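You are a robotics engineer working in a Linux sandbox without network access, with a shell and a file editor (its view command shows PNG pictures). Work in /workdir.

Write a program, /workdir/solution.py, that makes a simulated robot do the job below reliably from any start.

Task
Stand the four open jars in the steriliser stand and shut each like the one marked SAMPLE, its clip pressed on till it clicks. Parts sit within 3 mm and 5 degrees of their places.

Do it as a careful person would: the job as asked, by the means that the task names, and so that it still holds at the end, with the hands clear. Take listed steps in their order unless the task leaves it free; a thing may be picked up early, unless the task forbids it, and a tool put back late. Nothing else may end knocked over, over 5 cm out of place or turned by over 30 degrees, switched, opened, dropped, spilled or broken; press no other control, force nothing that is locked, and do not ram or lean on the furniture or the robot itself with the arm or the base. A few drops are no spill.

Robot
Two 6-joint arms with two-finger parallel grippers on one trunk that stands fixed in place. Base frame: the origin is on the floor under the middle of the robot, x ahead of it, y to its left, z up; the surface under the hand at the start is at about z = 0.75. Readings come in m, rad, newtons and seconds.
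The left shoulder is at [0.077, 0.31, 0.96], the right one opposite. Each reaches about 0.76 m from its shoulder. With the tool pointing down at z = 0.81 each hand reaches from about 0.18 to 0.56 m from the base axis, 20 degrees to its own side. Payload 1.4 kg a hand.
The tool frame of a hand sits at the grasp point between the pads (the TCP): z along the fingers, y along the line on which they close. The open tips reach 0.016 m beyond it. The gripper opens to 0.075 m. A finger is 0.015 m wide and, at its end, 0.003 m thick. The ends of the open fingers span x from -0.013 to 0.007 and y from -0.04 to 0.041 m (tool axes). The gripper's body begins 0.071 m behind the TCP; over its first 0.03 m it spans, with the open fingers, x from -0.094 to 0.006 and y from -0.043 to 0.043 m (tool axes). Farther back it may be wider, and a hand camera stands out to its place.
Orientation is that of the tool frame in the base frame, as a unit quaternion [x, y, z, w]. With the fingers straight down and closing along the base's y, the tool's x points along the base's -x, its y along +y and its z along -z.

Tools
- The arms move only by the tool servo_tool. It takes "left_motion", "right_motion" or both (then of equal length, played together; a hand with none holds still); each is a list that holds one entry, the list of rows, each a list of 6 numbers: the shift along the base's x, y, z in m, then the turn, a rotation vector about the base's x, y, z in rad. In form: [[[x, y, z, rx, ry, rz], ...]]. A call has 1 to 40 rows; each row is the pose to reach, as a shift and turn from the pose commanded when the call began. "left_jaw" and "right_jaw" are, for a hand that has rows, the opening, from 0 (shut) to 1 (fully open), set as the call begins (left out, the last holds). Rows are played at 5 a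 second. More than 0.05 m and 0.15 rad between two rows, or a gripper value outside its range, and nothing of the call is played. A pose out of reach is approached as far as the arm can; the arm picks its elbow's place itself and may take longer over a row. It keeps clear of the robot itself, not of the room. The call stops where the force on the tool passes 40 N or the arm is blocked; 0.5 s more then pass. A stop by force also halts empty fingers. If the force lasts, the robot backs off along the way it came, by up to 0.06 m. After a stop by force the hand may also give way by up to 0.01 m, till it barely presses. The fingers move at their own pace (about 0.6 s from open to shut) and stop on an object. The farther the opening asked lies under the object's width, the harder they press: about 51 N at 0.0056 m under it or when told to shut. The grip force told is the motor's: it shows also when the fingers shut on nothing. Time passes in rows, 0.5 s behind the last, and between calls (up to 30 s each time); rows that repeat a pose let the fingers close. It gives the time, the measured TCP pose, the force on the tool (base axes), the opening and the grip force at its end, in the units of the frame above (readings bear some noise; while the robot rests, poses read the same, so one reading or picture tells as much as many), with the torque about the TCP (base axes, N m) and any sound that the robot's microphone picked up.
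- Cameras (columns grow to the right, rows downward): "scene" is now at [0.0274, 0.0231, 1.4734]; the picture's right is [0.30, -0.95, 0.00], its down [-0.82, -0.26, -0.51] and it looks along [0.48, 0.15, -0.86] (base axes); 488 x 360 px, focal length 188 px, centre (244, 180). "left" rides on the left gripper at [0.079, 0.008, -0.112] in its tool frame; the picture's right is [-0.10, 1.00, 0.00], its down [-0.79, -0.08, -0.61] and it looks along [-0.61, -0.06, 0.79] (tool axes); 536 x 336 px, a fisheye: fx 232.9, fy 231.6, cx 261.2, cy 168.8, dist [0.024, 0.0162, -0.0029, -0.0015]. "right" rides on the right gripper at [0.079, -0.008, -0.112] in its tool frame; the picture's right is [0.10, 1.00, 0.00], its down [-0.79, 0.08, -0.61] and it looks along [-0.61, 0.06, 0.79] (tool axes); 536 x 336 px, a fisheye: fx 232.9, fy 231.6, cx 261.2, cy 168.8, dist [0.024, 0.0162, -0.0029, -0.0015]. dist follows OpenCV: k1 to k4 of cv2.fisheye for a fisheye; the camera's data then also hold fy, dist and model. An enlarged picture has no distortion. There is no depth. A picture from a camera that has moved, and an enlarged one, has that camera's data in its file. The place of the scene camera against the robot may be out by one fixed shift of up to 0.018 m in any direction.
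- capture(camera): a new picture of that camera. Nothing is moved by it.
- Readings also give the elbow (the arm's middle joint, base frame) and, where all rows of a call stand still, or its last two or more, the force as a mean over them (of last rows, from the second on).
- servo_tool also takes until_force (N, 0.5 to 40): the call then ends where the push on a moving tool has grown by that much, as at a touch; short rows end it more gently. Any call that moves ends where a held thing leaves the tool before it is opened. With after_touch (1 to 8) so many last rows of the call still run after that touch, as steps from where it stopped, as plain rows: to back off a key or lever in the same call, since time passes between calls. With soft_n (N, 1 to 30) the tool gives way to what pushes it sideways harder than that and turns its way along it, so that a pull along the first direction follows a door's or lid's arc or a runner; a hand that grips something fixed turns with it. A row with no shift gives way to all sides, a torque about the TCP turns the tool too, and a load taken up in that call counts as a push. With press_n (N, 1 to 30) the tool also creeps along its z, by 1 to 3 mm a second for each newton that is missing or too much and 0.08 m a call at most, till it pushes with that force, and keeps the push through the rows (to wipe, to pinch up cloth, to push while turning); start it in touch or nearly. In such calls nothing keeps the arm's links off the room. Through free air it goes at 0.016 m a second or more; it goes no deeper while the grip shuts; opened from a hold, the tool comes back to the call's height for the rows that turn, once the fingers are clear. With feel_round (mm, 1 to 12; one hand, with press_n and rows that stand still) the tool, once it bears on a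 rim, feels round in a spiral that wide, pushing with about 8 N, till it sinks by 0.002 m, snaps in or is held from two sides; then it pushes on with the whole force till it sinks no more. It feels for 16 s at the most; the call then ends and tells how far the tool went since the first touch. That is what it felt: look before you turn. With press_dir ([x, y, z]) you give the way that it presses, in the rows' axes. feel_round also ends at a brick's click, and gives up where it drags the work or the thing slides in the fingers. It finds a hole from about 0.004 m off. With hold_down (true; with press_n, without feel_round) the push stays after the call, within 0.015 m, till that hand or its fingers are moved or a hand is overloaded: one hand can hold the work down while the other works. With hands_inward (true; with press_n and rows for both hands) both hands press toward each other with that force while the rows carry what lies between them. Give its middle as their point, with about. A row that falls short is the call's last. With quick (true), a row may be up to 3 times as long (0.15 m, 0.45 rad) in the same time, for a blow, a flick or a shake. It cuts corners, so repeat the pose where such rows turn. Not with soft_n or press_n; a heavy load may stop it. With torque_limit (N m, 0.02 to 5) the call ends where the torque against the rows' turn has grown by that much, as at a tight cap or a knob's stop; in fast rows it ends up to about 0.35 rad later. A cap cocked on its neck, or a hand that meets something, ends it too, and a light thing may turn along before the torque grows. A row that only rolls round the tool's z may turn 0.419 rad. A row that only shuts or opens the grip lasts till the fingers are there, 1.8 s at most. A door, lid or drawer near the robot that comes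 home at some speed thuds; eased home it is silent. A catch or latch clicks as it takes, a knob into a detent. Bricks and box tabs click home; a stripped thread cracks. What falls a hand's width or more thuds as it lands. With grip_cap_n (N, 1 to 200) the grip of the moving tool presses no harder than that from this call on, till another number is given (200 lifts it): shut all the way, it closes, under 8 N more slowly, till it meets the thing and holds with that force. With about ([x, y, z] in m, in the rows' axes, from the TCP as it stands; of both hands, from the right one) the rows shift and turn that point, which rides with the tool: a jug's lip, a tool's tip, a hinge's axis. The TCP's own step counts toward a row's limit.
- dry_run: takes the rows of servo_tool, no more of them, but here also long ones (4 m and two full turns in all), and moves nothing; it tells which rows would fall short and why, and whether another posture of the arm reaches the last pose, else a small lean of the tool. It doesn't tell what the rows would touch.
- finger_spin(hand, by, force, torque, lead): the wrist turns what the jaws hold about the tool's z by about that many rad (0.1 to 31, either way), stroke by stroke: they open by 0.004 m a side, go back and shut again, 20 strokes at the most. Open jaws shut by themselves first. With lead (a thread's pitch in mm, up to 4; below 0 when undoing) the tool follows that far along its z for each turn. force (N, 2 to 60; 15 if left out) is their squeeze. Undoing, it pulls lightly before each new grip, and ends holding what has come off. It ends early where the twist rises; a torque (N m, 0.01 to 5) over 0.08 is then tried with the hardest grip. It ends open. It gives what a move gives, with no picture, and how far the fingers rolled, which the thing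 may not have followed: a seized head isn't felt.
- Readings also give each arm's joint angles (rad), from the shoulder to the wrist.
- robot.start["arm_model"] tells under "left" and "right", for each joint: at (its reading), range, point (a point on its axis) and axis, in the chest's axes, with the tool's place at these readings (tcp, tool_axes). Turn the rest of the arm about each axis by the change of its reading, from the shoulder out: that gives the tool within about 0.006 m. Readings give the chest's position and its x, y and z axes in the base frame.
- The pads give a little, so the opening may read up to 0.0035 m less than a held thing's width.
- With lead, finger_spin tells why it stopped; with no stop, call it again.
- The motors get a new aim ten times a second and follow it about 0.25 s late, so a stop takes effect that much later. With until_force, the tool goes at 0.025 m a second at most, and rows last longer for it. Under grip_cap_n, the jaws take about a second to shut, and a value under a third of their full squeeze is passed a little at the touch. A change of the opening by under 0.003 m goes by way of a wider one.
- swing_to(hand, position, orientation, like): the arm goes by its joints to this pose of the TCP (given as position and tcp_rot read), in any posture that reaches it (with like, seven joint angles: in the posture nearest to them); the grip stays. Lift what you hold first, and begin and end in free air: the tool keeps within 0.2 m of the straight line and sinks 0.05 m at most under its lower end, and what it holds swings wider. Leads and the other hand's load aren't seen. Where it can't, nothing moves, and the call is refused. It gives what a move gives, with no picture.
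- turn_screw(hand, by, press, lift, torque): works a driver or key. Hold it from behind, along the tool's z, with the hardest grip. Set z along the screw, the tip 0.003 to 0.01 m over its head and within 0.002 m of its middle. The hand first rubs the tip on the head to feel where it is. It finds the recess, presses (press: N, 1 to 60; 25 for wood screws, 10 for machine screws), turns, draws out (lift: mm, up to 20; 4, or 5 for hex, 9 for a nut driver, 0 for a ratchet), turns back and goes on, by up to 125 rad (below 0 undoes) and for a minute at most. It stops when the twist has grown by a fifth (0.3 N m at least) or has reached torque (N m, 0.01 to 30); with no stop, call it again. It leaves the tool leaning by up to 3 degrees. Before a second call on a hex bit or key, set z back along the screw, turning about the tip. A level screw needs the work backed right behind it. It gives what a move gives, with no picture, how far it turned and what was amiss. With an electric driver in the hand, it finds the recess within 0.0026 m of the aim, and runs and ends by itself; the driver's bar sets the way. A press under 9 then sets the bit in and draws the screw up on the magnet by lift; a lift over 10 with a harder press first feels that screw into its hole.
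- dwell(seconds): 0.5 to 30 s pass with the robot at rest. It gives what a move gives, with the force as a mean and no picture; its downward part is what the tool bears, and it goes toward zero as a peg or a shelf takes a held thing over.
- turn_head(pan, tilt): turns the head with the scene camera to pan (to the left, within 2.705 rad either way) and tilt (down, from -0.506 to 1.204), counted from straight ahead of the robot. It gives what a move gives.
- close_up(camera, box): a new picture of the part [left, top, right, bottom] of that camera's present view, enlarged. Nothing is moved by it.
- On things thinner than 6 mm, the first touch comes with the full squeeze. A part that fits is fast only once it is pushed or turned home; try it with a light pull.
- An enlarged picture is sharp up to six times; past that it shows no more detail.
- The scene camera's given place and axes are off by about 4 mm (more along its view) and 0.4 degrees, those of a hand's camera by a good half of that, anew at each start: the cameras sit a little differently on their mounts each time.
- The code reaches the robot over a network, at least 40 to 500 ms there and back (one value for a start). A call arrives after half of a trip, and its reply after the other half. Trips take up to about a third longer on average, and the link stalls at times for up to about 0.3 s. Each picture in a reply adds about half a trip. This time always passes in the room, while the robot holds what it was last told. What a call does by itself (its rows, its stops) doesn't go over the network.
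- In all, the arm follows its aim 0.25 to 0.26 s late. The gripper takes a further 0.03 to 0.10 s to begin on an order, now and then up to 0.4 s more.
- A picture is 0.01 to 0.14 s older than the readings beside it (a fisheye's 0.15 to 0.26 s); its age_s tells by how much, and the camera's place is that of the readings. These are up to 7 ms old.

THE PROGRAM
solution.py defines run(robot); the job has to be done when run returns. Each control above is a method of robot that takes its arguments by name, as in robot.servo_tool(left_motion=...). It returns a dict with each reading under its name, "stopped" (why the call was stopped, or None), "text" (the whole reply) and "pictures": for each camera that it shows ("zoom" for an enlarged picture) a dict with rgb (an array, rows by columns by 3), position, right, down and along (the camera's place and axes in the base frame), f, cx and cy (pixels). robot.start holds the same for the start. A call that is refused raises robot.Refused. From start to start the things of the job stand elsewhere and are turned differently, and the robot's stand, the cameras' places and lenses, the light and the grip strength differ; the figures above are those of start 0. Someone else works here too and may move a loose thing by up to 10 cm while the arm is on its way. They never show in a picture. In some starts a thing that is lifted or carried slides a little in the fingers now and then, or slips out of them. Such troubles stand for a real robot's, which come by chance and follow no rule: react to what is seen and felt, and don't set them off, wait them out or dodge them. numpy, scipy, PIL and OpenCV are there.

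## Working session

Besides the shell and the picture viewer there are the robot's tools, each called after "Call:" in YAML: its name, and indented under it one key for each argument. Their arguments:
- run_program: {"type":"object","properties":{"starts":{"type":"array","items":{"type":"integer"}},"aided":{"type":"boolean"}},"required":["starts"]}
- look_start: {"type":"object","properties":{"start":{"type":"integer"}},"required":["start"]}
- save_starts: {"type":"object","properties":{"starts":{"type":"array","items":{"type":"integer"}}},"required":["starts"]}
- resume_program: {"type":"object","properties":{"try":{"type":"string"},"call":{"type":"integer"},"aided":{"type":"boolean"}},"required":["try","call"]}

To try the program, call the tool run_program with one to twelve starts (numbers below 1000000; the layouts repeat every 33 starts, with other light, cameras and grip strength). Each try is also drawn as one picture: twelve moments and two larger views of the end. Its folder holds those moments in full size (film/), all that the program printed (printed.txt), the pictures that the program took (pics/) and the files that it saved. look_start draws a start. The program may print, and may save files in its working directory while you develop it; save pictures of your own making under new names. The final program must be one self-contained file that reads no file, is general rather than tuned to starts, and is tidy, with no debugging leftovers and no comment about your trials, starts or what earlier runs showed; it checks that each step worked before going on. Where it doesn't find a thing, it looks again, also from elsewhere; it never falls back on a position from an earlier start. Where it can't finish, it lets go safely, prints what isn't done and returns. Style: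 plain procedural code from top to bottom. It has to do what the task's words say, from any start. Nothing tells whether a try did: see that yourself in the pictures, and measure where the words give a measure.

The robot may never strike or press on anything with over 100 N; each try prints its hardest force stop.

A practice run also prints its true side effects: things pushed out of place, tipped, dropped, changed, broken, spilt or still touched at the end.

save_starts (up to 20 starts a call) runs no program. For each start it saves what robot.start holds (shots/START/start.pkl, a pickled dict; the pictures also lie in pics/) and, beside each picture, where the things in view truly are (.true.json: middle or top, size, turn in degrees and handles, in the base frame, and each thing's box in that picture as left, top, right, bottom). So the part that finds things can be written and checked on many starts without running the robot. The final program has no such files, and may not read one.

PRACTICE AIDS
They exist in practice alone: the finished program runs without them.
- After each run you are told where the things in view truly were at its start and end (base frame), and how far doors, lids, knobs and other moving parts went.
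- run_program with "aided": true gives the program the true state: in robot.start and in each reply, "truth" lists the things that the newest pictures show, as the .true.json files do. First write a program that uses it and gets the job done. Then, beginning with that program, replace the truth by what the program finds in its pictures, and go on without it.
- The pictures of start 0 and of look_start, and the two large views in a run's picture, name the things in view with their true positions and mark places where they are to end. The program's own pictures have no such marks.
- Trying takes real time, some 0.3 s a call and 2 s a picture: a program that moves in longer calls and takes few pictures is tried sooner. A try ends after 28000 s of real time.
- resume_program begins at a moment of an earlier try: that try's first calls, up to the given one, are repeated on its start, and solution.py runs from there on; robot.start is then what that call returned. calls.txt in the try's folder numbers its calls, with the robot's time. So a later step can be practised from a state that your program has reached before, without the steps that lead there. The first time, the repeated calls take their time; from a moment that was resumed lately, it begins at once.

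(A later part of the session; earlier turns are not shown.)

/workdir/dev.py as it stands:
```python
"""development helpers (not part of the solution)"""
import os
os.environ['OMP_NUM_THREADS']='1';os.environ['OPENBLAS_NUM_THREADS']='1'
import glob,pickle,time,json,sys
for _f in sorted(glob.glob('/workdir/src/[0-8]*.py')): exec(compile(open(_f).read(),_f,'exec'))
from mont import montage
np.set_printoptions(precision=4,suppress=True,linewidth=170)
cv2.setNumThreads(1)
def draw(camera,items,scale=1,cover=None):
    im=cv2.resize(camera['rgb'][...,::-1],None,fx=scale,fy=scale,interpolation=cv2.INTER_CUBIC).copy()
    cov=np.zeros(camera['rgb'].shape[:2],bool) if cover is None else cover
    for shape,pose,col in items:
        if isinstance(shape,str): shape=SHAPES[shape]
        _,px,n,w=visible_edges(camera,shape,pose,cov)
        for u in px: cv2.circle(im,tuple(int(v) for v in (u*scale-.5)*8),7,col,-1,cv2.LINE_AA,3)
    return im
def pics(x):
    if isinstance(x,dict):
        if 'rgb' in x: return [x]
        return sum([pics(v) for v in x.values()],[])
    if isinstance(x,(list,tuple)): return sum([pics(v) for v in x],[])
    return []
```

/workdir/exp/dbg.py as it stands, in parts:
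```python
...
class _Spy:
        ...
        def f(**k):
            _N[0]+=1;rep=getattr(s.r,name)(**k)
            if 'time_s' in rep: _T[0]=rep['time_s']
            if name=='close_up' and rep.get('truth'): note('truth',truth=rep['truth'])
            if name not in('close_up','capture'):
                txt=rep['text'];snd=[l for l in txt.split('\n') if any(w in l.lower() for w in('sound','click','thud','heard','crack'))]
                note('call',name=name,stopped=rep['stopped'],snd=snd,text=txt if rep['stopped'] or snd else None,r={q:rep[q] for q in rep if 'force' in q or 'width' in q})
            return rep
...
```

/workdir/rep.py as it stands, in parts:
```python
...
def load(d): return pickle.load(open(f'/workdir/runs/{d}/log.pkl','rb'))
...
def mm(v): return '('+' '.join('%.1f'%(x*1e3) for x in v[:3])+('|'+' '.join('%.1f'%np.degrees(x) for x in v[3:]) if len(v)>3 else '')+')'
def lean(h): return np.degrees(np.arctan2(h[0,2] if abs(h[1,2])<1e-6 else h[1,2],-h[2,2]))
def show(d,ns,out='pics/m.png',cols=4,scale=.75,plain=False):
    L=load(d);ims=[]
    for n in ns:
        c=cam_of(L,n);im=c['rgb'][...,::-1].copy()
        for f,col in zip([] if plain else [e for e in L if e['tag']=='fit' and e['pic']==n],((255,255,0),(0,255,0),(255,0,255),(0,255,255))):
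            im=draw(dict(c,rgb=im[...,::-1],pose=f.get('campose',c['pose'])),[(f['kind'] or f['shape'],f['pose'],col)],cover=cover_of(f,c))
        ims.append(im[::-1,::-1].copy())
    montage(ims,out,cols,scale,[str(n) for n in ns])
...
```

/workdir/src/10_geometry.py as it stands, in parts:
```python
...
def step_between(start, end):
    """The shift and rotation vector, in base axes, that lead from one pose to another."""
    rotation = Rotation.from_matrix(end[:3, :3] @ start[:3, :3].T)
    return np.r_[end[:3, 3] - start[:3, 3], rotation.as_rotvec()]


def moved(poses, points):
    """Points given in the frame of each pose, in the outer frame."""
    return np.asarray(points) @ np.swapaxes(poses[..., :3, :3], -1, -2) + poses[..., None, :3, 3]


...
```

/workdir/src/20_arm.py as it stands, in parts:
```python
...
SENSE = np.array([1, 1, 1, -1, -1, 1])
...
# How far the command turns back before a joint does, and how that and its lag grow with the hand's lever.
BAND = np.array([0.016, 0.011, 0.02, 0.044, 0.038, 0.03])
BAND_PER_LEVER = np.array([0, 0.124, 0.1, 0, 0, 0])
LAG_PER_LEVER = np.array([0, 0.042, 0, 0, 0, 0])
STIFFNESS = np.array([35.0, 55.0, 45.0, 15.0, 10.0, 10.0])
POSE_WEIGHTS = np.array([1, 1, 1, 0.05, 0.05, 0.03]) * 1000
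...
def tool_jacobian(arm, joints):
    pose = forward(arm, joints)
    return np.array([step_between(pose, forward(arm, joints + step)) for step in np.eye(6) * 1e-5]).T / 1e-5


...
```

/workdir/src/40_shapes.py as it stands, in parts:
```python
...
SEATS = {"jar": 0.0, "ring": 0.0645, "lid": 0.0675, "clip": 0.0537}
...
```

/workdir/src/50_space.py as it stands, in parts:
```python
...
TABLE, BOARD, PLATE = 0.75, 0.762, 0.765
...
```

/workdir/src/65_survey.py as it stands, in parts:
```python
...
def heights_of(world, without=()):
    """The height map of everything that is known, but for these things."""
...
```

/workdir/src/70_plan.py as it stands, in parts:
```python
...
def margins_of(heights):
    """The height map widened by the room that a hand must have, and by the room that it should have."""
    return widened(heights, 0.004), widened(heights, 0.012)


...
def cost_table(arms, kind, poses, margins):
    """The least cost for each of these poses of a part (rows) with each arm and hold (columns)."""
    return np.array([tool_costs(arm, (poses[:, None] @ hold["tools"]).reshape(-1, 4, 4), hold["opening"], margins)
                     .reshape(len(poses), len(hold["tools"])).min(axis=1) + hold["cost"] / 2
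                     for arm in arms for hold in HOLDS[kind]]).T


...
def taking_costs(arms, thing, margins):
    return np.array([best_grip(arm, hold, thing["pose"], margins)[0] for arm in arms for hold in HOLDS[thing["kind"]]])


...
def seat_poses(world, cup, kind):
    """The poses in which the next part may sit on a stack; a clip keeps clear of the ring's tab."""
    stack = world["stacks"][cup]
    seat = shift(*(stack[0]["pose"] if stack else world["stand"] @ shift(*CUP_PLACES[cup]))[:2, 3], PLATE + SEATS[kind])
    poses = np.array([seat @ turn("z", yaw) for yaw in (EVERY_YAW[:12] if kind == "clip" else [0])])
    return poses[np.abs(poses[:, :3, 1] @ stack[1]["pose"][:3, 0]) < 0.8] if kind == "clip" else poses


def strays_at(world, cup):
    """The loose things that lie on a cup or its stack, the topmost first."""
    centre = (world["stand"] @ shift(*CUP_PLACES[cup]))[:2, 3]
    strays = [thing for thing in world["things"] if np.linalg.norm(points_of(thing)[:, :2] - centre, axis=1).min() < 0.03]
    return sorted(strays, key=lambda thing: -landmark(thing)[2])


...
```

```bash
cd /workdir && cat > t32.py <<'EOF'
from rep import *
L=load(sys.argv[1]);a,b=int(sys.argv[2]),int(sys.argv[3]);prev=None
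for e in L:
    if e['tag']=='play':
        if a<=e['n']<=b and prev is not None: print(e['n'],e['by'][:6],e['rows'],'dq',((e['joints']-prev['joints'])*1e3).round().astype(int),'lag',(e['lag']*1e3).round().astype(int),'dcmd',((e['joints']+e['lag']-prev['joints']-prev['lag'])*1e3).round().astype(int),'q',e['joints'][1:4].round(2))
        prev=e
EOF
python3 t32.py 021_start53 872 892; python3 -c "
from rep import *
show('021_start43',[819,837,854],cols=3,scale=1.2)"
```

```text
872 arrive 15 dq [  2   0  87 -51  -3   4] lag [  6  31   9 -25 -17  11] dcmd [  16    3  121 -107  -38   27] q [0.84 1.02 0.39]
873 hand_v 1 dq [ 0  2  0  0 -4  0] lag [  6  29   9 -26 -13  11] dcmd [0 0 0 0 0 0] q [0.84 1.02 0.39]
875 creep 6 dq [ 12  31   0  -7 -36  14] lag [  5  28 -20 -30 -10  16] dcmd [ 11  30 -29 -11 -33  19] q [0.88 1.02 0.38]
876 creep 6 dq [ -1   3 -18  -1   0   8] lag [  4   1  -2 -32 -13  10] dcmd [ -2 -25   0  -3  -3   2] q [0.88 1.   0.38]
877 creep 6 dq [  0  16 -21  -9   1  -1] lag [ 3 20  2 -4 -6  4] dcmd [  0  36 -18  18   8  -7] q [0.89 0.98 0.37]
878 creep 6 dq [  0   9 -16  -2  -1   0] lag [  3  22  -4 -11  -4   3] dcmd [  0  10 -21  -9   1  -1] q [0.9  0.96 0.37]
879 creep 6 dq [ 0  7 -7 -2  0  0] lag [  3  28 -13 -11  -5   3] dcmd [  0  13 -16  -2  -1   0] q [0.91 0.95 0.37]
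880 creep 6 dq [ 0 10 -9 -1  0  0] lag [  3  30 -11 -12  -5   3] dcmd [ 0 12 -7 -2  0  0] q [0.92 0.95 0.36]
881 rise 8 dq [ -3 -96 -17  38   1  -6] lag [  2 -50  -3  10   1 -12] dcmd [  -4 -176   -9   60    7  -21] q [0.82 0.93 0.4 ]
882 travel 8 dq [-14  56 -79 100  44 -13] lag [ -7  22  -8  20  15 -15] dcmd [-23 127 -84 110  58 -16] q [0.88 0.85 0.5 ]
883 arrive 15 dq [  2 -16 113 -66  -7   3] lag [  7  37   4 -22 -16  12] dcmd [  16    0  125 -108  -38   30] q [0.86 0.96 0.44]
884 hand_v 1 dq [0 1 0 0 0 2] lag [  7  36   5 -22 -16  10] dcmd [0 0 0 0 0 0] q [0.87 0.96 0.44]
886 creep 6 dq [ 10  35  -5  -8 -28  17] lag [ 10  32 -17 -29 -18  12] dcmd [ 13  30 -27 -15 -31  19] q [0.9  0.96 0.43]
887 creep 6 dq [  6   2 -16   0  -7   0] lag [  6   4  -6 -12 -13   3] dcmd [  2 -25  -5  18  -2  -9] q [0.9  0.94 0.43]
888 creep 6 dq [  0  20 -18  -5  -7   0] lag [  3  23  -4  -6 -13   3] dcmd [ -3  38 -16   0  -7   0] q [0.92 0.92 0.42]
889 rise 8 dq [ -3 -88 -30  43   0  -9] lag [  1 -55   7   7   3  -9] dcmd [  -4 -165  -19   56   15  -21] q [0.83 0.89 0.47]
890 travel 7 dq [-16  57 -63  56  51  -8] lag [ -7  23  -9  17  14 -14] dcmd [-23 135 -79  66  63 -13] q [0.89 0.83 0.52]
891 arrive 15 dq [  1 -12 104 -61  -7   1] lag [  9  34  13 -31 -17  13] dcmd [  16   -1  126 -108  -38   28] q [0.88 0.93 0.46]
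892 hand_v 1 dq [ 1  1  0  0 -2  2] lag [  8  33  13 -31 -15  11] dcmd [0 0 0 0 0 0] q [0.88 0.93 0.46]
```

View /workdir/pics/m.png

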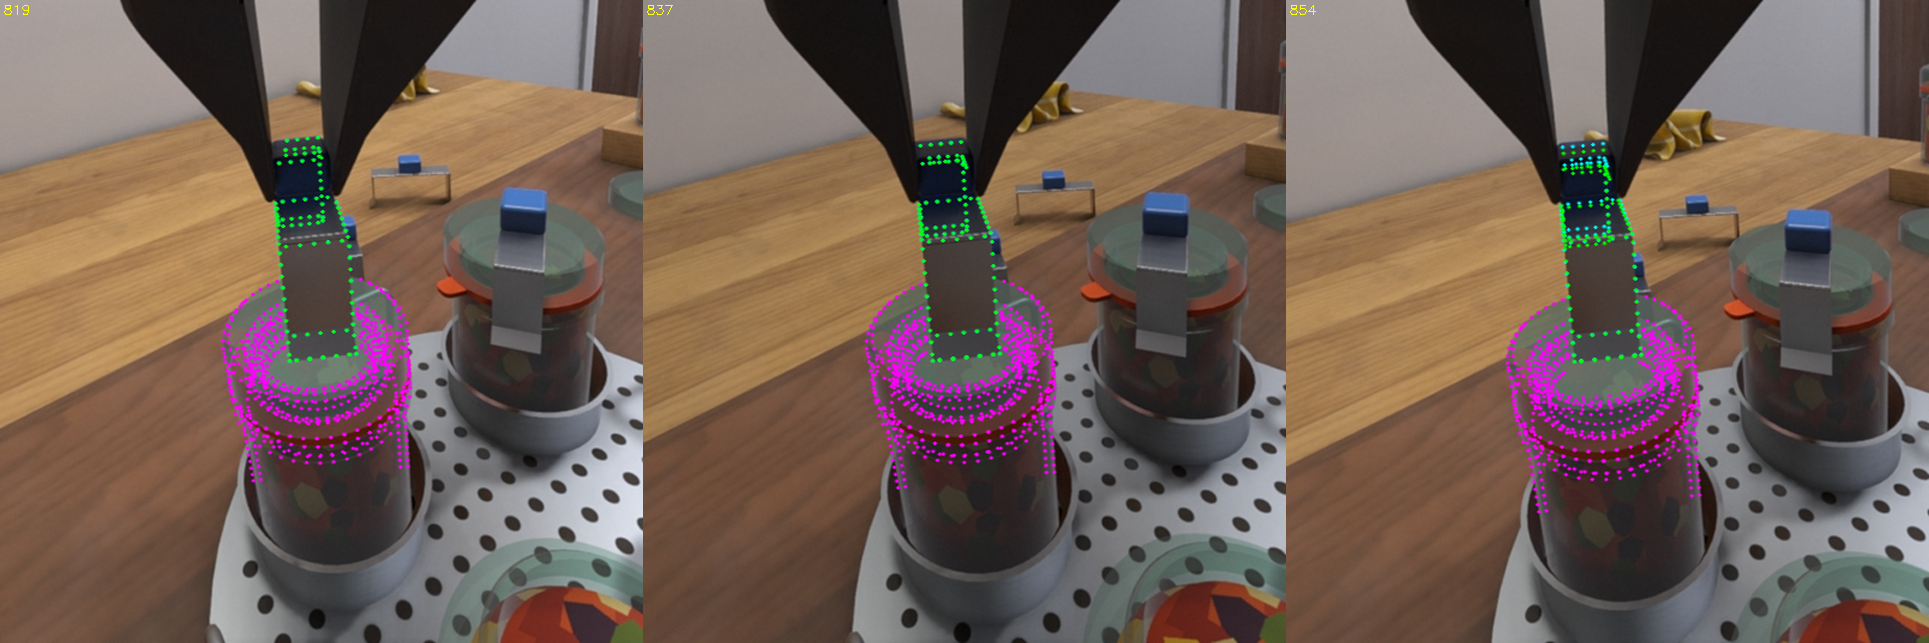

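```bash
cd /workdir && cat > t33.py <<'EOF'
# clip presses: hold, estimate vs truth, outcome
from rep import *
for d in sorted(glob.glob('runs/%s*'%sys.argv[1])):
    d=os.path.basename(d);L=load(d);k=-1;out=[]
    for i,e in enumerate(L):
        t=e['tag']
        if t=='move': k+=1;mv=e
        elif t=='truth': tr=e['truth']
        elif t=='crept': miss=e['miss']
        elif t=='creep': tg=e['target']
        elif t=='in' and e['f']=='lower': P=[];snap=None
        elif t=='play' and e['by']=='press_home': P.append(e)
        elif t=='call' and e['snd'] and k>=0 and mv['kind']=='clip': snap=len(P)
        elif t=='out' and e['f']=='lower' and mv['kind']=='clip' and mv['final'] and (P or snap is not None):
            across=abs(mv['hold'][1,1])<.5
            R=tg[:3,:3].T
            print(d[4:],k,mv['arm'][0],round(lean(mv['hold'])),'across' if across else 'along ','snap',snap,'miss(clip axes)',mm(np.r_[R@miss[:3],R@miss[3:]]),'moves',[mm(R@(p['tip'][:3,3]-tg[:3,3])) for p in P[:2]]) if len(sys.argv)>2 or snap!=0 else out.append('%s%d%s%.0f/%.0f'%('X' if across else 'A',round(lean(mv['hold'])),'t',*np.degrees(R@miss[3:])[:2]))
    print(d[4:],'first level:',' '.join(out))
EOF
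python3 t33.py 021 | cut -c1-190
```

```text
start33 first level: A20t-0/0 X10t-2/-0
start35 first level: A10t-0/0 A5t-0/-0 X30t0/-0 A46t0/-1
start37 13 r 10 across snap 1 miss(clip axes) (-0.3 -0.3 -2.0|0.1 -0.4 -0.2) moves ['(0.9 1.7 -0.7)', '(1.8 3.5 -2.9)']
start37 first level: A25t0/2 A42t-1/1
start38 16 r 20 along  snap None miss(clip axes) (3.1 -0.9 -2.4|-0.2 -0.7 -0.0) moves ['(-2.9 0.1 -0.2)', '(-2.6 -0.8 -2.1)']
start38 first level: X40t0/-0 A46t-0/1 A20t0/2 A30t0/1
start39 first level: 
start40 17 r 52 across snap None miss(clip axes) (-0.2 1.7 -5.5|0.4 -0.4 -0.5) moves ['(1.4 -0.9 -1.4)', '(2.5 -2.7 -3.8)']
start40 17 r 52 across snap None miss(clip axes) (-0.2 1.4 -5.2|-0.4 -0.8 -0.2) moves ['(1.2 -0.2 3.3)', '(2.2 -0.4 0.8)']
start40 first level: X42t2/-1 A20t0/-0 A35t0/-0 A20t-1/-0
start41 first level: A15t-1/-0 X10t-3/-0 A25t0/-0 A35t-2/-0
start43 20 l 35 across snap None miss(clip axes) (0.1 0.6 -2.6|-2.9 -0.6 -0.4) moves ['(-0.6 0.7 1.6)', '(-1.0 1.5 0.9)']
start43 20 l 35 across snap None miss(clip axes) (0.5 -0.4 -2.4|-3.3 -0.8 0.2) moves ['(-0.9 2.1 1.1)', '(-1.0 2.9 0.1)']
start43 20 l 35 across snap None miss(clip axes) (0.6 -0.9 -2.0|-0.4 -0.4 -0.2) moves ['(-0.7 1.9 0.9)', '(-0.8 2.3 -0.1)']
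start43 20 l 35 across snap None miss(clip axes) (0.0 -0.2 -2.5|1.9 -0.1 -0.3) moves ['(-0.7 1.0 1.8)', '(-1.0 1.5 0.7)']
start43 20 l 35 across snap None miss(clip axes) (0.4 0.2 -2.9|-1.1 -0.5 -0.6) moves ['(-0.7 0.7 1.9)', '(-1.1 1.5 0.9)']
start43 21 l 20 across snap None miss(clip axes) (-0.0 -0.1 -1.9|0.3 -0.4 0.1) moves ['(-0.4 0.8 0.8)', '(0.1 1.6 -0.1)']
start43 21 l 20 across snap None miss(clip axes) (0.3 -0.7 -1.8|-0.7 -0.1 -0.1) moves ['(-0.1 2.0 0.7)', '(-0.2 2.7 -0.5)']
start43 21 l 20 across snap None miss(clip axes) (0.3 0.6 -2.0|1.3 -0.3 0.3) moves ['(-0.1 0.1 1.0)', '(-0.1 1.0 0.2)']
start43 21 l 20 across snap None miss(clip axes) (0.3 0.1 -1.9|-1.4 0.2 -0.1) moves ['(-0.3 1.7 0.9)', '(-0.4 2.4 0.1)']
start43 21 l 20 across snap None miss(clip axes) (0.7 -1.0 -1.6|-1.7 -0.7 0.1) moves ['(-0.9 2.3 0.7)', '(-1.1 3.1 -0.2)']
start43 23 r 46 across snap None miss(clip axes) (-0.0 3.5 -6.8|1.6 -0.2 0.2) moves ['(1.3 -3.3 5.9)', '(2.5 -2.5 4.1)']
start43 23 r 46 across snap None miss(clip axes) (0.1 3.1 -7.1|1.2 -0.1 0.1) moves ['(0.8 -2.6 6.3)', '(2.1 -1.8 4.6)']
start43 23 r 46 across snap None miss(clip axes) (0.2 3.5 -6.9|0.9 -0.3 0.0) moves ['(1.1 -3.2 6.0)', '(2.6 -2.4 4.4)']
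start43 23 r 46 across snap None miss(clip axes) (-0.2 3.4 -7.3|0.7 -0.2 0.2) moves ['(1.5 -3.3 6.5)', '(2.5 -2.5 4.7)']
start43 23 r 46 across snap None miss(clip axes) (-0.6 3.4 -7.1|1.1 -0.2 -0.1) moves ['(1.5 -3.0 6.2)', '(2.7 -2.2 4.5)']
start43 25 r 10 along  snap None miss(clip axes) (2.0 0.6 -1.2|-0.8 -2.0 0.1) moves ['(-1.6 -2.1 -0.4)', '(-2.0 -3.4 -2.2)']
start43 25 r 10 along  snap None miss(clip axes) (1.5 0.3 -1.2|-0.2 2.9 0.2) moves ['(-1.7 -1.3 -0.5)', '(-1.6 -2.0 -2.1)']
start43 first level: A25t-0/0 A35t0/0 A10t-1/-2
start46 14 l 40 across snap 1 miss(clip axes) (-0.3 1.7 -4.1|1.0 -0.9 -0.1) moves ['(-0.4 -2.0 2.0)', '(-0.8 -2.6 -0.9)']
start46 first level: A40t-0/-0 A25t0/-0 X35t4/0
start49 12 r 15 along  snap None miss(clip axes) (-3.5 -0.4 -1.5|1.1 -0.4 -0.4) moves ['(3.5 1.1 0.0)', '(3.4 1.5 -1.5)']
start49 14 r 5 across snap 1 miss(clip axes) (0.1 -0.6 -0.9|-1.3 -0.7 -0.2) moves ['(-0.0 0.9 -0.4)', '(0.3 3.0 -2.1)']
start49 first level: A15t0/0 A30t0/-1 X15t0/-1
start52 first level: A25t0/-1 A30t-0/1 A20t0/-0
start53 first level: X30t-0/-0 X25t-0/0 A15t-1/1 A30t0/-0
```

```bash
cd /workdir && cat > t34.py <<'EOF'
# in-hand clip fit vs truth (relative to the stand)
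from rep import *
for d in sys.argv[1:]:
    L=load(d);k=-1;w=pickle.loads([e for e in L if e['tag']=='state'][0]['state'])[1];T={e['n']:e['truth'] for e in L if e['tag']=='truth'};done=set()
    for e in L:
        if e['tag']=='move': k+=1;mv=e
        if e['tag']=='fit' and e['by']=='held_part' and e['kind']=='clip' and e['pic'] not in done and e['pic'] in T:
            done.add(e['pic']);tr=T[e['pic']]
            cl=[t for t in tr if 'clip' in t['name'] and t['centre'][2]>.85];st=[t for t in tr if 'stand' in t['name']]
            if not cl or not st: continue
            c=moved(e['pose'],[[0,0,.021]])[0]-w['stand'][:3,3]-(np.array(cl[0]['centre'])-[*st[0]['centre'][:2],PLATE])
            print(d[4:],k,e['pic'],'X' if abs(mv['hold'][1,1])<.5 else 'A',round(lean(mv['hold'])),'err',mm(e['pose'][:3,:3].T@c),'tilt est %.1f true %s'%(np.degrees(np.arccos(e['pose'][2,2])),cl[0]['tilt']),'sup %.2f'%e['support'],mm(step_between(e['guess'],e['pose'])))
EOF
python3 t34.py 021_start43 021_start40 021_start46| cut -c1-150
```

```text
start43 18 768 A 25 err (-0.1 0.4 -0.2) tilt est 3.3 true 4 sup 0.73 (-0.7 -0.6 0.4|-0.4 0.4 -0.2)
start43 23 1119 X 46 err (-1.6 3.1 0.2) tilt est 4.0 true 4 sup 0.53 (-0.4 -1.2 1.4|-0.1 -0.2 -0.3)
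start43 23 1124 X 46 err (-1.2 3.0 3.6) tilt est 4.8 true 6 sup 0.61 (-0.3 -0.5 0.9|0.7 -0.6 -0.2)
start43 23 1142 X 46 err (-1.6 3.0 3.3) tilt est 4.4 true 6 sup 0.62 (-0.2 -0.3 0.3|-0.0 -0.1 -0.1)
start43 23 1160 X 46 err (-0.5 2.5 3.6) tilt est 4.2 true 7 sup 0.64 (0.1 0.1 -0.1|0.2 -0.0 0.0)
start43 23 1179 X 46 err (-0.8 3.0 3.6) tilt est 4.2 true 7 sup 0.62 (-0.1 -0.2 0.1|-0.1 0.1 -0.0)
start43 23 1197 X 46 err (-2.2 2.9 3.5) tilt est 4.1 true 7 sup 0.64 (-0.0 0.0 -0.0|0.1 -0.1 -0.0)
start43 25 1332 A 10 err (-4.5 0.5 -2.7) tilt est 2.5 true 10 sup 0.50 (-4.2 -3.2 -1.4|-2.4 3.4 0.6)
start43 25 1336 A 10 err (0.1 0.7 -0.5) tilt est 1.1 true 3 sup 0.67 (-0.6 -0.7 0.2|-1.9 2.0 0.2)
start43 25 1344 A 10 err (0.6 0.9 -0.2) tilt est 6.3 true 7 sup 0.68 (0.7 0.6 -0.1|1.7 -2.0 -0.1)
start43 25 1363 A 10 err (1.1 0.9 0.3) tilt est 1.8 true 4 sup 0.68 (-1.0 -0.7 0.3|-1.9 2.4 -0.3)
start43 25 1381 A 10 err (1.0 1.4 -0.4) tilt est 5.7 true 6 sup 0.68 (0.3 0.3 -0.1|1.4 -1.5 -0.2)
start40 14 585 X 42 err (-1.2 1.9 0.5) tilt est 5.8 true 2 sup 0.67 (1.2 -0.0 -0.0|-0.5 -2.6 -0.1)
start40 15 620 A 20 err (0.4 -0.7 -0.6) tilt est 3.2 true 4 sup 0.72 (-1.1 0.1 -0.1|0.3 0.8 -0.1)
start40 15 629 A 20 err (-0.1 -0.6 -0.5) tilt est 3.6 true 5 sup 0.74 (-0.0 0.0 -0.0|0.0 0.0 -0.1)
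start40 15 636 A 20 err (0.7 0.2 -0.3) tilt est 3.4 true 5 sup 0.73 (-0.0 -0.0 0.0|-0.0 0.1 -0.0)
start40 17 721 X 52 err (-0.6 1.4 1.2) tilt est 2.6 true 4 sup 0.63 (-0.5 -0.9 1.3|-0.4 0.4 -0.0)
start40 17 726 X 52 err (0.1 -0.5 -3.3) tilt est 3.1 true 11 sup 0.74 (0.2 0.2 0.1|0.1 -0.1 -0.0)
start40 17 743 X 52 err (0.6 -1.8 1.4) tilt est 2.7 true 2 sup 0.67 (-1.3 -1.5 4.6|1.5 -1.6 -0.0)
start40 17 748 X 52 err (0.6 -0.3 2.0) tilt est 2.0 true 2 sup 0.62 (-0.6 -0.7 0.1|-0.1 -0.0 0.0)
start40 17 765 X 52 err (0.6 -1.8 6.1) tilt est 2.1 true 10 sup 0.57 (-0.9 -1.2 4.9|0.3 -0.4 -0.1)
start40 17 770 X 52 err (1.0 0.2 8.6) tilt est 2.9 true 11 sup 0.55 (-0.3 -0.2 0.0|0.0 0.2 0.0)
start40 19 832 A 20 err (0.6 -0.2 0.0) tilt est 4.6 true 5 sup 0.67 (0.1 0.1 0.3|0.2 -0.2 0.1)
start46 14 700 X 40 err (0.8 2.5 2.5) tilt est 4.2 true 5 sup 0.57 (-0.3 0.8 -0.2|0.9 -0.4 -0.2)
start46 15 737 A 25 err (-0.9 -0.5 -0.4) tilt est 2.3 true 3 sup 0.65 (-2.2 -0.7 0.3|-0.6 2.4 0.2)
start46 15 749 A 25 err (-0.3 -0.9 -0.2) tilt est 3.0 true 3 sup 0.66 (0.0 -0.2 -0.1|-0.3 0.2 -0.0)
start46 16 785 X 35 err (-0.5 -0.7 5.0) tilt est 2.4 true 2 sup 0.59 (1.7 0.8 5.8|-0.5 0.5 0.2)
start46 16 796 X 35 err (-0.8 -0.4 6.6) tilt est 6.3 true 3 sup 0.58 (0.2 0.2 -1.9|1.6 -3.1 -0.2)
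```

```bash
cd /workdir && cat > t35.py <<'EOF'
# lags by direction and lever
from rep import *
R=[]
for d in sorted(glob.glob('runs/%s*'%sys.argv[1])):
    d=os.path.basename(d);L=load(d);arms=pickle.loads([e for e in L if e['tag']=='state'][0]['state'])[0];A={a['name']:a for a in arms};prev={}
    for e in L:
        if e['tag']=='play':
            p=prev.get(e['arm']);prev[e['arm']]=e
            if p is None or e['load']<0 or p['load']<0 or np.abs(e['lag']).max()>.12: continue
            R.append((int(d.split('t')[-1])*2+(e['arm']=='right'),e['by'],e['joints']-p['joints'],e['lag'],-tool_jacobian(A[e['arm']],e['joints'])[2],e['load'],p['lag'],e['joints']))
pickle.dump(R,open('pics/lags.pkl','wb'))
id_=np.array([r[0] for r in R]);by=np.array([r[1] for r in R]);dq,lag,lev=(np.array([r[k] for r in R]) for k in (2,3,4));ld=np.array([r[5] for r in R])
for j in range(6):
    for nm,sel in (('sense',(by=='arrive')),('against',np.isin(by,['rise','travel'])&(dq[:,j]*SENSE[j]<-.03))):
        X=np.c_[np.ones(sel.sum()),lev[sel,j],lev[sel,j]*ld[sel]] if j in(1,2,3) else np.ones((sel.sum(),1));y=lag[sel,j]*1e3;c=np.linalg.lstsq(X,y,rcond=None)[0];r=y-X@c
        per=np.array([r[id_[sel]==i].mean() for i in np.unique(id_[sel]) if (id_[sel]==i).sum()>8])
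        print(j,nm,sel.sum(),c.round(1),'sd %.1f'%r.std(),'between arms sd %.1f'%per.std(),'lever range',np.percentile(lev[sel,j],[5,50,95]).round(2))
# elbow during creep: slip against lag asked
sel=by=='creep';asked=(lag+dq)[sel,2]*1e3;sl=dq[sel,2]*1e3
for a in range(-30,15,5):
    s=(asked>=a)&(asked<a+5)
    if s.sum(): print('asked',a,s.sum(),'slip<-3: %.2f  slip>3: %.2f'%((sl[s]<-3).mean(),(sl[s]>3).mean()),'lever %.2f'%lev[sel,2][s].mean())
EOF
python3 t35.py 021
```

```text
0 sense 1277 [8.3] sd 2.9 between arms sd 1.0 lever range [-0.  0.  0.]
0 against 545 [-8.5] sd 3.4 between arms sd 1.4 lever range [ 0.  0. -0.]
1 sense 1277 [  7.1  40.3 -17.1] sd 6.7 between arms sd 2.2 lever range [0.18 0.34 0.59]
1 against 1381 [-12.5 -54.2 -24.6] sd 10.9 between arms sd 3.0 lever range [0.18 0.38 0.6 ]
2 sense 1277 [ 17.8 -12.8 -19.8] sd 7.6 between arms sd 2.4 lever range [0.15 0.25 0.37]
2 against 1129 [-16.6   1.6 -27.9] sd 12.9 between arms sd 4.6 lever range [0.13 0.28 0.39]
3 sense 1277 [ -21.6   -4.2 -176.4] sd 8.2 between arms sd 4.0 lever range [-0.07  0.01  0.13]
3 against 1732 [  17.4   -7.2 -137.9] sd 12.2 between arms sd 3.4 lever range [-0.12  0.03  0.15]
4 sense 1277 [-18.2] sd 5.1 between arms sd 2.4 lever range [-0.04 -0.    0.04]
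4 against 440 [18.] sd 6.8 between arms sd 2.6 lever range [-0.05 -0.01  0.01]
5 sense 1277 [15.3] sd 4.7 between arms sd 2.1 lever range [-0.  0.  0.]
5 against 510 [-13.8] sd 5.8 between arms sd 1.9 lever range [-0.    0.    0.01]
asked -30 114 slip<-3: 0.43  slip>3: 0.07 lever 0.35
asked -25 243 slip<-3: 0.33  slip>3: 0.02 lever 0.33
asked -20 509 slip<-3: 0.19  slip>3: 0.04 lever 0.32
asked -15 681 slip<-3: 0.21  slip>3: 0.04 lever 0.31
asked -10 727 slip<-3: 0.16  slip>3: 0.03 lever 0.28
asked -5 215 slip<-3: 0.20  slip>3: 0.02 lever 0.23
asked 0 115 slip<-3: 0.31  slip>3: 0.03 lever 0.09
asked 5 87 slip<-3: 0.37  slip>3: 0.15 lever 0.10
asked 10 2 slip<-3: 1.00  slip>3: 0.00 lever 0.03
```

```bash
cd /workdir && python3 - <<'EOF'
def sub(path,a,b,n=1):
    s=open(path).read();assert a in s,(path,a);open(path,'w').write(s.replace(a,b,n))
sub('src/20_arm.py','BAND = np.array([0.016, 0.011, 0.02, 0.044, 0.038, 0.03])\nBAND_PER_LEVER = np.array([0, 0.124, 0.1, 0, 0, 0])','BAND = np.array([0.016, 0.017, 0.03, 0.04, 0.036, 0.029])\nBAND_PER_LEVER = np.array([0, 0.105, 0, 0, 0, 0])')
sub('src/20_arm.py','STIFFNESS = np.array([35.0, 55.0, 45.0, 15.0, 10.0, 10.0])','STIFFNESS = np.array([35.0, 55.0, 45.0, 8.0, 8.0, 8.0])')
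EOF
cat > t36.py <<'EOF'
from rep import *
def state(d,k=-1):
    arms,w=pickle.loads([e for e in load(d) if e['tag']=='state'][k]['state'])
    for a in arms: a['both']=arms
    return arms,w
if __name__=='__main__':
  for d in sys.argv[1:]:
    arms,w=state(d);print(d,[len(s) for s in w['stacks']],'board',mm(w['board'][:3,3]),'rack',mm(w['rack'][:3,3]),'fixtures',[(mm(f.min(0)),mm(f.max(0))) for f in w['fixtures']])
    for t in w['things']:
        if t['kind']=='sample': continue
        m=margins_of(heights_of(w,[t]));c=taking_costs(arms,t,m)
        print('  ',t['kind'],mm(t['pose'][:3,3]),'z',t['pose'][:3,2].round(2),'x',t['pose'][:3,0].round(2),'sup %.2f'%t['support'],'take %.1f'%c.min())
    for cup,s in enumerate(w['stacks']):
        if len(s)<4:
            kind=list(SEATS)[len(s)];print('  cup',cup,kind,'seat %.1f'%cost_table(arms,kind,seat_poses(w,cup,kind),margins_of(heights_of(w,s))).min(),'strays',len(strays_at(w,cup)))
EOF
python3 t36.py 021_start37 021_start43 021_start52; python3 rep.py 021_start43 11 13 | cut -c1-150;  python3 rep.py 021_start52 4 4 | cut -c1-150
```

```text
021_start37 [4, 4, 2, 4] board (438.0 64.0 762.0) rack (452.0 429.7 762.0) fixtures [('(481.4 -361.9 762.0)', '(565.4 -277.9 786.0)'), ('(301.9 410.4 762.0)', '(602.2 449.0 776.0)')]
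   lid (272.7 -16.5 750.9) z [-0.06  0.    1.  ] x [1.   0.   0.06] sup 0.39 take inf
  cup 2 lid seat 0.0 strays 0
021_start43 [4, 4, 1, 4] board (474.0 58.0 762.0) rack (483.8 424.7 762.0) fixtures [('(525.1 -365.6 762.0)', '(609.1 -281.6 786.0)'), ('(333.6 405.4 762.0)', '(633.9 444.0 776.0)')]
   clip (621.3 -10.9 754.9) z [ 0.15 -0.08  0.99] x [ 0.56  0.83 -0.01] sup 0.73 take 3.5
   lid (534.4 -226.5 761.9) z [-0.02  0.    1.  ] x [1.   0.   0.02] sup 0.72 take 0.4
   ring (609.4 430.2 762.1) z [-0.02 -0.03  1.  ] x [-0.73  0.69  0.  ] sup 0.81 take inf
  cup 2 ring seat 0.2 strays 0
021_start52 [4, 4, 1, 4] board (428.0 122.0 762.0) rack (442.7 487.4 762.0) fixtures [('(480.0 -306.1 762.0)', '(564.0 -222.1 786.0)'), ('(292.5 468.1 762.0)', '(592.8 506.7 776.0)')]
   clip (420.3 -247.7 762.1) z [-0.   -0.02  1.  ] x [-0.78  0.62  0.01] sup 0.76 take 0.9
   ring (551.5 487.9 773.7) z [ 0.   -0.02  1.  ] x [-0.71  0.7   0.01] sup 0.85 take inf
   lid (621.8 -138.2 750.6) z [ 0.16 -0.01  0.99] x [ 0.99  0.   -0.16] sup 0.57 take 0.8
  cup 2 ring seat 0.0 strays 0

#11 n482 t924 ring left 10° [378. 417. 776.]->[399.   6. 830.] SEAT cost 0.2 cpu 0
  fit486 refit ring 0.84 (-3.5 1.9 -1.1|0.3 0.5 -0.4)
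  fit486 refit ring 0.84 (-3.5 1.9 -1.1|0.3 0.5 -0.4)
  creep (-3.1 2.1 -36.5) (-3.6 -0.7 -10.7) (0.5 0.1 -2.0) (0.5 0.0 -1.8) (0.4 -0.1 -1.7) (0.3 -0.1 -1.6) (0.2 -0.3 -1.6) rot [ 0.4 -0.5 -0.1]
  took False 19.1

#12 n504 t961 ring left 10° [374. 419. 774.]->[399.   6. 830.] SEAT cost 0.5 cpu 0
  fit508 refit ring 0.24 (1.5 -8.1 -0.2|4.1 0.6 0.4)
  fit508 refit ring 0.36 (7.1 -12.8 -1.7|15.5 -4.8 4.6)
  took False 19.1
  fit521 refit ring 0.57 (-1.2 -1.3 -0.7|13.5 -1.2 -3.4)
  fit521 refit ring 0.54 (-1.2 -1.4 -0.7|13.7 -1.3 -1.3)
  fit521 refit ring 0.49 (-2.8 0.3 0.2|6.1 -5.2 -0.8)
  fit521 refit ring 0.50 (-2.3 0.3 0.1|7.6 -4.9 1.2)
  fit521 refit ring 0.27 (1.1 2.9 0.4|-0.3 -0.3 -1.8)
  fit521 refit ring 0.27 (1.0 2.6 0.5|-1.6 -0.0 2.5)
  fit521 refit ring 0.30 (1.0 4.6 1.3|1.2 1.2 -0.0)
  fit521 refit ring 0.30 (1.2 4.6 1.1|2.0 0.8 -0.5)
  fit521 refit ring 0.22 (-0.3 -5.5 -0.7|0.7 0.0 -1.4)
  fit521 refit ring 0.22 (0.0 1.0 0.3|-0.5 -3.0 -2.1)
  fit521 refit ring 0.22 (-0.1 2.6 0.3|-0.2 -0.1 -1.9)
  fit521 refit ring 0.23 (0.7 -3.8 -0.0|1.6 -0.2 -3.0)
  fit526 refit ring 0.55 (-0.8 -1.4 -0.9|5.8 0.0 0.7)
  fit526 refit ring 0.53 (-1.0 -1.6 -0.7|4.6 -1.6 -0.4)
  fit526 refit ring 0.55 (0.8 0.9 -0.9|12.2 -1.6 -0.8)
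  fit526 refit ring 0.47 (-0.5 0.2 -1.1|5.3 -1.0 -0.2)
  fit526 refit ring 0.31 (1.8 2.2 1.0|-3.0 2.4 2.1)
  fit526 refit ring 0.30 (2.3 3.5 2.2|3.8 0.9 0.7)
  fit526 refit ring 0.32 (2.4 4.3 1.9|1.7 2.1 2.1)
  fit526 refit ring 0.33 (2.4 4.4 1.9|1.5 2.7 1.7)
  fit526 refit ring 0.26 (-1.2 -5.1 -1.9|0.6 1.9 0.8)
  fit526 refit ring 0.27 (1.2 8.2 2.7|-2.3 3.4 -0.3)
  fit526 refit ring 0.24 (0.4 -3.4 -0.5|3.7 -2.5 -1.1)
  fit526 refit ring 0.24 (0.4 -3.0 -0.5|4.2 -0.6 -4.5)
  fit526 refit ring 0.23 (-1.5 0.4 -0.5|1.4 0.9 -2.5)
  fit526 refit ring 0.22 (-1.1 3.4 0.7|1.3 -1.2 -1.6)
  fit526 refit ring 0.20 (-2.8 0.3 -0.9|-1.4 1.7 -1.5)
  fit526 refit ring 0.23 (-5.0 -4.4 -1.8|-1.8 0.6 -2.5)
  fit531 refit ring 0.44 (0.1 4.8 0.7|-2.8 -2.1 -1.2)
  fit531 refit ring 0.43 (-4.2 0.2 -0.9|-1.0 -0.5 -0.0)
  fit531 refit ring 0.45 (-2.8 1.6 0.7|3.7 -1.1 -2.6)
  fit531 refit ring 0.45 (-2.9 1.7 0.7|4.2 -1.7 -0.6)
  fit531 refit ring 0.84 (0.1 1.6 0.1|0.5 -0.8 -0.0)
  fit531 refit ring 0.86 (0.1 1.6 0.1|0.5 -0.8 -0.0)
  fit531 refit ring 0.77 (0.2 3.0 0.2|1.1 1.1 0.1)
  fit531 refit ring 0.78 (0.0 2.9 0.0|0.4 0.9 -0.0)
  fit531 refit ring 0.23 (2.4 2.3 0.7|-1.9 -1.0 0.6)
  fit531 refit ring 0.24 (2.9 2.5 0.9|-1.6 2.2 1.0)
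  fit531 refit ring 0.24 (4.4 4.4 1.1|-1.6 -0.8 3.0)
  fit531 refit ring 0.22 (-5.0 0.2 -1.7|3.3 3.0 -1.1)
  fit531 refit ring 0.18 (-0.7 -4.2 -0.2|-0.0 -3.0 2.9)
  fit531 refit ring 0.16 (0.1 2.0 -0.1|0.1 0.8 -0.9)
  fit531 refit ring 0.19 (0.2 -3.9 -0.3|1.4 -1.8 0.2)
  fit531 refit ring 0.19 (0.5 -3.8 -0.2|-0.2 0.1 -0.1)
  fit531 refit ring 0.12 (1.1 0.6 0.4|-0.3 0.5 -0.3)
  fit531 refit ring 0.13 (1.0 -0.4 0.2|1.1 0.4 -0.9)
  fit531 refit ring 0.13 (0.3 -1.1 -0.2|0.9 1.6 0.8)
  fit531 refit ring 0.14 (2.0 -1.2 0.3|1.5 2.0 -0.3)
  fit531 refit ring 0.34 (0.6 -0.4 0.4|-0.6 -0.8 1.1)
  fit531 refit ring 0.31 (0.3 -0.4 0.3|0.1 -0.6 0.6)
  fit531 refit ring 0.33 (0.5 -1.6 0.4|-0.3 0.5 0.9)
  fit531 refit ring 0.31 (0.8 -1.6 0.5|-0.5 -0.0 0.6)
  fit536 refit ring 0.60 (-2.1 -1.5 -0.2|-0.4 -4.2 -1.4)
  fit536 refit ring 0.60 (-2.0 -1.5 -0.3|-0.5 -4.2 -0.0)
  fit536 refit ring 0.64 (-1.0 0.3 -0.3|2.2 -2.0 -0.0)
  fit536 refit ring 0.64 (-1.0 0.3 -0.3|2.2 -2.0 -0.0)
  fit536 refit ring 0.20 (-4.5 0.0 -0.8|-1.4 -3.0 2.8)
  fit536 refit ring 0.21 (-4.7 0.3 -0.5|0.1 -3.3 1.3)
  fit536 refit ring 0.21 (-4.1 1.1 -1.0|-1.2 0.9 2.1)
  fit536 refit ring 0.19 (-6.0 0.4 -0.8|0.0 -1.8 -1.2)
  fit536 refit ring 0.19 (-0.7 2.6 -0.0|0.3 1.7 -0.4)
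  fit536 refit ring 0.18 (-0.5 -1.2 -0.4|-0.9 1.1 1.0)
  fit536 refit ring 0.18 (-0.3 0.9 -0.2|0.6 4.1 1.3)
  fit536 refit ring 0.18 (-0.0 -2.4 -0.5|-0.5 3.5 1.2)
   search None

#13 n539 t1030 ring left 10° [379. 402. 776.]->[399.   6. 830.] SEAT cost 0.5 cpu 0
  fit543 refit ring 0.39 (1.6 8.1 0.4|12.5 -1.0 1.0)
  fit543 refit ring 0.31 (-4.7 12.8 1.8|0.1 5.3 1.3)
  took False 18.7
  fit556 refit ring 0.52 (-0.4 -1.2 -1.3|8.7 -2.5 2.5)
  fit556 refit ring 0.55 (-0.4 -1.3 -0.8|11.2 -0.1 -3.3)
  fit556 refit ring 0.50 (-1.0 0.3 -0.2|7.7 -4.8 1.1)
  fit556 refit ring 0.48 (-0.8 0.2 -0.8|7.1 -2.4 -0.8)
  fit556 refit ring 0.28 (0.1 1.6 0.2|-0.8 0.0 -1.3)
  fit556 refit ring 0.28 (0.3 1.4 -0.0|-1.7 -0.2 1.6)
  fit556 refit ring 0.30 (0.2 3.2 0.7|2.0 -0.5 -0.2)
  fit556 refit ring 0.31 (0.6 3.4 0.7|1.4 0.8 -2.9)
  fit556 refit ring 0.23 (-0.5 -5.3 -0.9|1.2 -0.9 -0.4)
  fit556 refit ring 0.23 (-0.1 1.4 0.2|0.6 -2.8 -2.5)
  fit556 refit ring 0.23 (-0.3 3.0 0.4|0.5 -0.3 -2.2)
  fit556 refit ring 0.23 (0.5 -3.6 -0.0|2.4 -1.3 -2.5)
  fit561 refit ring 0.43 (-3.1 -0.2 1.0|6.0 -3.2 -1.1)
  fit561 refit ring 0.42 (-3.6 -0.2 -0.5|0.4 -2.7 -1.4)
  fit561 refit ring 0.46 (-2.8 1.3 1.2|3.7 -2.1 -1.6)
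  fit561 refit ring 0.47 (-3.8 1.5 0.7|1.1 -3.5 0.2)
  fit561 refit ring 0.85 (-0.7 1.0 -0.4|0.8 -1.0 0.4)
  fit561 refit ring 0.84 (-0.7 1.2 -0.3|1.1 -0.9 -0.2)
  fit561 refit ring 0.84 (-0.6 2.5 -0.4|1.1 0.9 -0.0)
  fit561 refit ring 0.86 (-0.6 2.5 -0.4|1.0 0.9 -0.0)
  fit561 refit ring 0.24 (1.0 1.9 0.3|0.1 2.2 -3.4)
  fit561 refit ring 0.24 (0.3 1.7 -0.1|0.8 -1.3 -1.5)
  fit561 refit ring 0.23 (3.2 4.4 0.9|-0.1 1.1 2.8)
  fit561 refit ring 0.23 (2.7 4.0 1.2|-1.2 0.4 2.2)
  fit561 refit ring 0.19 (-0.1 1.8 0.0|-0.5 1.5 1.2)
  fit561 refit ring 0.18 (0.3 1.3 0.1|-1.5 1.0 0.1)
  fit561 refit ring 0.20 (0.1 -3.5 0.0|0.6 -0.9 1.4)
  fit561 refit ring 0.20 (-0.3 -3.6 -0.3|1.8 -1.3 1.0)
  fit561 refit ring 0.36 (0.8 -0.9 0.5|-0.1 -0.7 -0.2)
  fit561 refit ring 0.36 (0.9 -0.9 0.6|0.3 0.0 -0.1)
  fit561 refit ring 0.32 (0.8 -2.1 0.6|0.8 -0.1 0.1)
  fit561 refit ring 0.32 (1.2 -2.1 0.7|0.2 0.3 -0.5)
  fit566 refit ring 0.56 (-0.5 -1.7 -0.8|6.0 0.0 0.9)
  fit566 refit ring 0.54 (-0.4 -1.6 -0.7|6.8 0.1 -0.5)
  fit566 refit ring 0.56 (1.2 0.7 -1.0|13.1 -1.7 -1.0)
  fit566 refit ring 0.47 (-1.8 -0.9 -1.1|0.5 0.5 -3.1)
  fit566 refit ring 0.30 (0.5 2.3 0.5|-1.8 2.1 -0.3)
  fit566 refit ring 0.29 (0.6 2.4 0.5|-2.2 1.5 -1.0)
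  fit566 refit ring 0.31 (1.1 4.1 1.8|1.3 0.5 1.9)
  fit566 refit ring 0.32 (1.0 4.4 1.6|2.4 1.3 1.3)
  fit566 refit ring 0.27 (1.5 7.9 2.7|-2.5 3.0 -0.6)
  fit566 refit ring 0.24 (-0.5 -5.3 -1.5|1.9 0.0 0.5)
  fit566 refit ring 0.24 (0.7 -3.8 -0.6|2.8 -1.7 -1.8)
  fit566 refit ring 0.26 (0.8 -4.0 -0.6|1.8 -2.0 -1.3)
  fit566 refit ring 0.23 (-1.9 -0.8 -0.8|-2.0 1.0 -1.4)
  fit566 refit ring 0.22 (-0.1 2.1 0.6|3.9 -0.8 -2.4)
  fit566 refit ring 0.24 (-4.3 -1.9 -0.5|-2.2 -2.1 -0.3)
  fit566 refit ring 0.25 (-3.5 -2.0 -1.0|-0.9 -0.6 -1.4)
  fit566 refit ring 0.21 (-0.0 -2.2 -0.4|-1.1 1.6 -1.1)
  fit566 refit ring 0.21 (0.6 -2.8 -0.4|-0.9 0.9 -0.5)
  fit566 refit ring 0.20 (1.1 -3.3 -0.5|-1.9 2.2 -0.4)
  fit566 refit ring 0.20 (1.7 1.9 0.6|1.0 0.5 0.2)
  fit571 refit ring 0.56 (-1.8 -0.7 -0.5|3.2 -0.3 -1.4)
  fit571 refit ring 0.57 (-0.5 -0.2 -0.4|6.6 -1.7 0.1)
  fit571 refit ring 0.58 (-0.7 1.3 -0.3|6.4 -0.4 1.0)
  fit571 refit ring 0.57 (-0.6 1.4 -0.1|6.8 -1.0 0.2)
  fit571 refit ring 0.22 (1.6 -0.1 0.5|1.5 1.2 1.1)
  fit571 refit ring 0.24 (1.7 -0.5 0.6|2.1 0.2 -0.3)
  fit571 refit ring 0.22 (2.0 -1.6 0.3|1.6 2.1 0.6)
  fit571 refit ring 0.22 (-2.4 -0.5 -0.8|0.0 -3.4 -0.6)
  fit571 refit ring 0.14 (-0.2 -1.8 -0.4|-0.4 1.8 -2.0)
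  fit571 refit ring 0.13 (-1.6 -1.9 -0.5|-1.1 -1.9 2.6)
  fit571 refit ring 0.13 (0.6 -3.2 -0.7|-0.8 2.7 -1.7)
  fit571 refit ring 0.13 (-1.5 -0.4 -0.5|0.8 2.5 -2.3)
  fit571 refit ring 0.17 (1.4 -3.9 -0.3|-1.7 -0.0 -0.3)
  fit571 refit ring 0.14 (0.3 -2.7 -0.4|-1.7 0.4 0.8)
  fit571 refit ring 0.16 (0.0 -3.9 -0.8|-2.3 0.1 -2.9)
  fit571 refit ring 0.12 (-0.5 -3.3 -0.6|-0.6 0.9 0.6)
  fit576 refit ring 0.59 (-0.7 -0.9 -0.1|3.1 -3.1 -0.9)
  fit576 refit ring 0.59 (-0.8 -1.0 -0.1|2.5 -3.5 0.0)
  fit576 refit ring 0.63 (-0.7 0.5 -0.1|2.8 -3.2 0.1)
  fit576 refit ring 0.63 (-0.7 0.5 -0.1|2.8 -3.2 0.1)
  fit576 refit ring 0.18 (1.2 -2.0 0.3|0.5 0.1 0.3)
  fit576 refit ring 0.17 (0.7 -0.1 0.2|-0.5 -0.6 -1.0)
  fit576 refit ring 0.18 (0.3 -1.5 -0.1|0.3 0.2 -1.5)
  fit576 refit ring 0.17 (0.3 -1.6 -0.1|0.7 0.5 -1.1)
  fit576 refit ring 0.20 (-5.2 3.1 -0.6|0.7 -2.7 2.4)
  fit576 refit ring 0.18 (-5.1 1.8 -0.7|0.5 -2.5 1.1)
  fit576 refit ring 0.17 (-3.4 0.7 -0.2|-0.5 -3.3 -0.1)
  fit576 refit ring 0.20 (-6.3 2.1 -0.7|0.4 -3.8 2.8)
   search None

#4 n208 t398 ring left 14° [554. 486. 776.]->[509.  74. 830.] SEAT cost 0.5 cpu 0
  fit212 refit ring 0.87 (-2.3 1.4 -2.3|0.6 0.5 -0.1)
  fit212 refit ring 0.87 (-2.3 1.4 -2.3|0.6 0.5 -0.1)
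  creep (-1.2 2.4 -37.1) (-0.6 0.4 -10.1) (-3.0 -1.7 -1.9) (-3.2 -1.3 -1.7) (-3.1 -1.5 -1.5) (-3.2 -1.5 -1.4) (-3.8 -1.5 -2.6) rot [ 0.1  0.8 -0.3]
  took False 18.0
```

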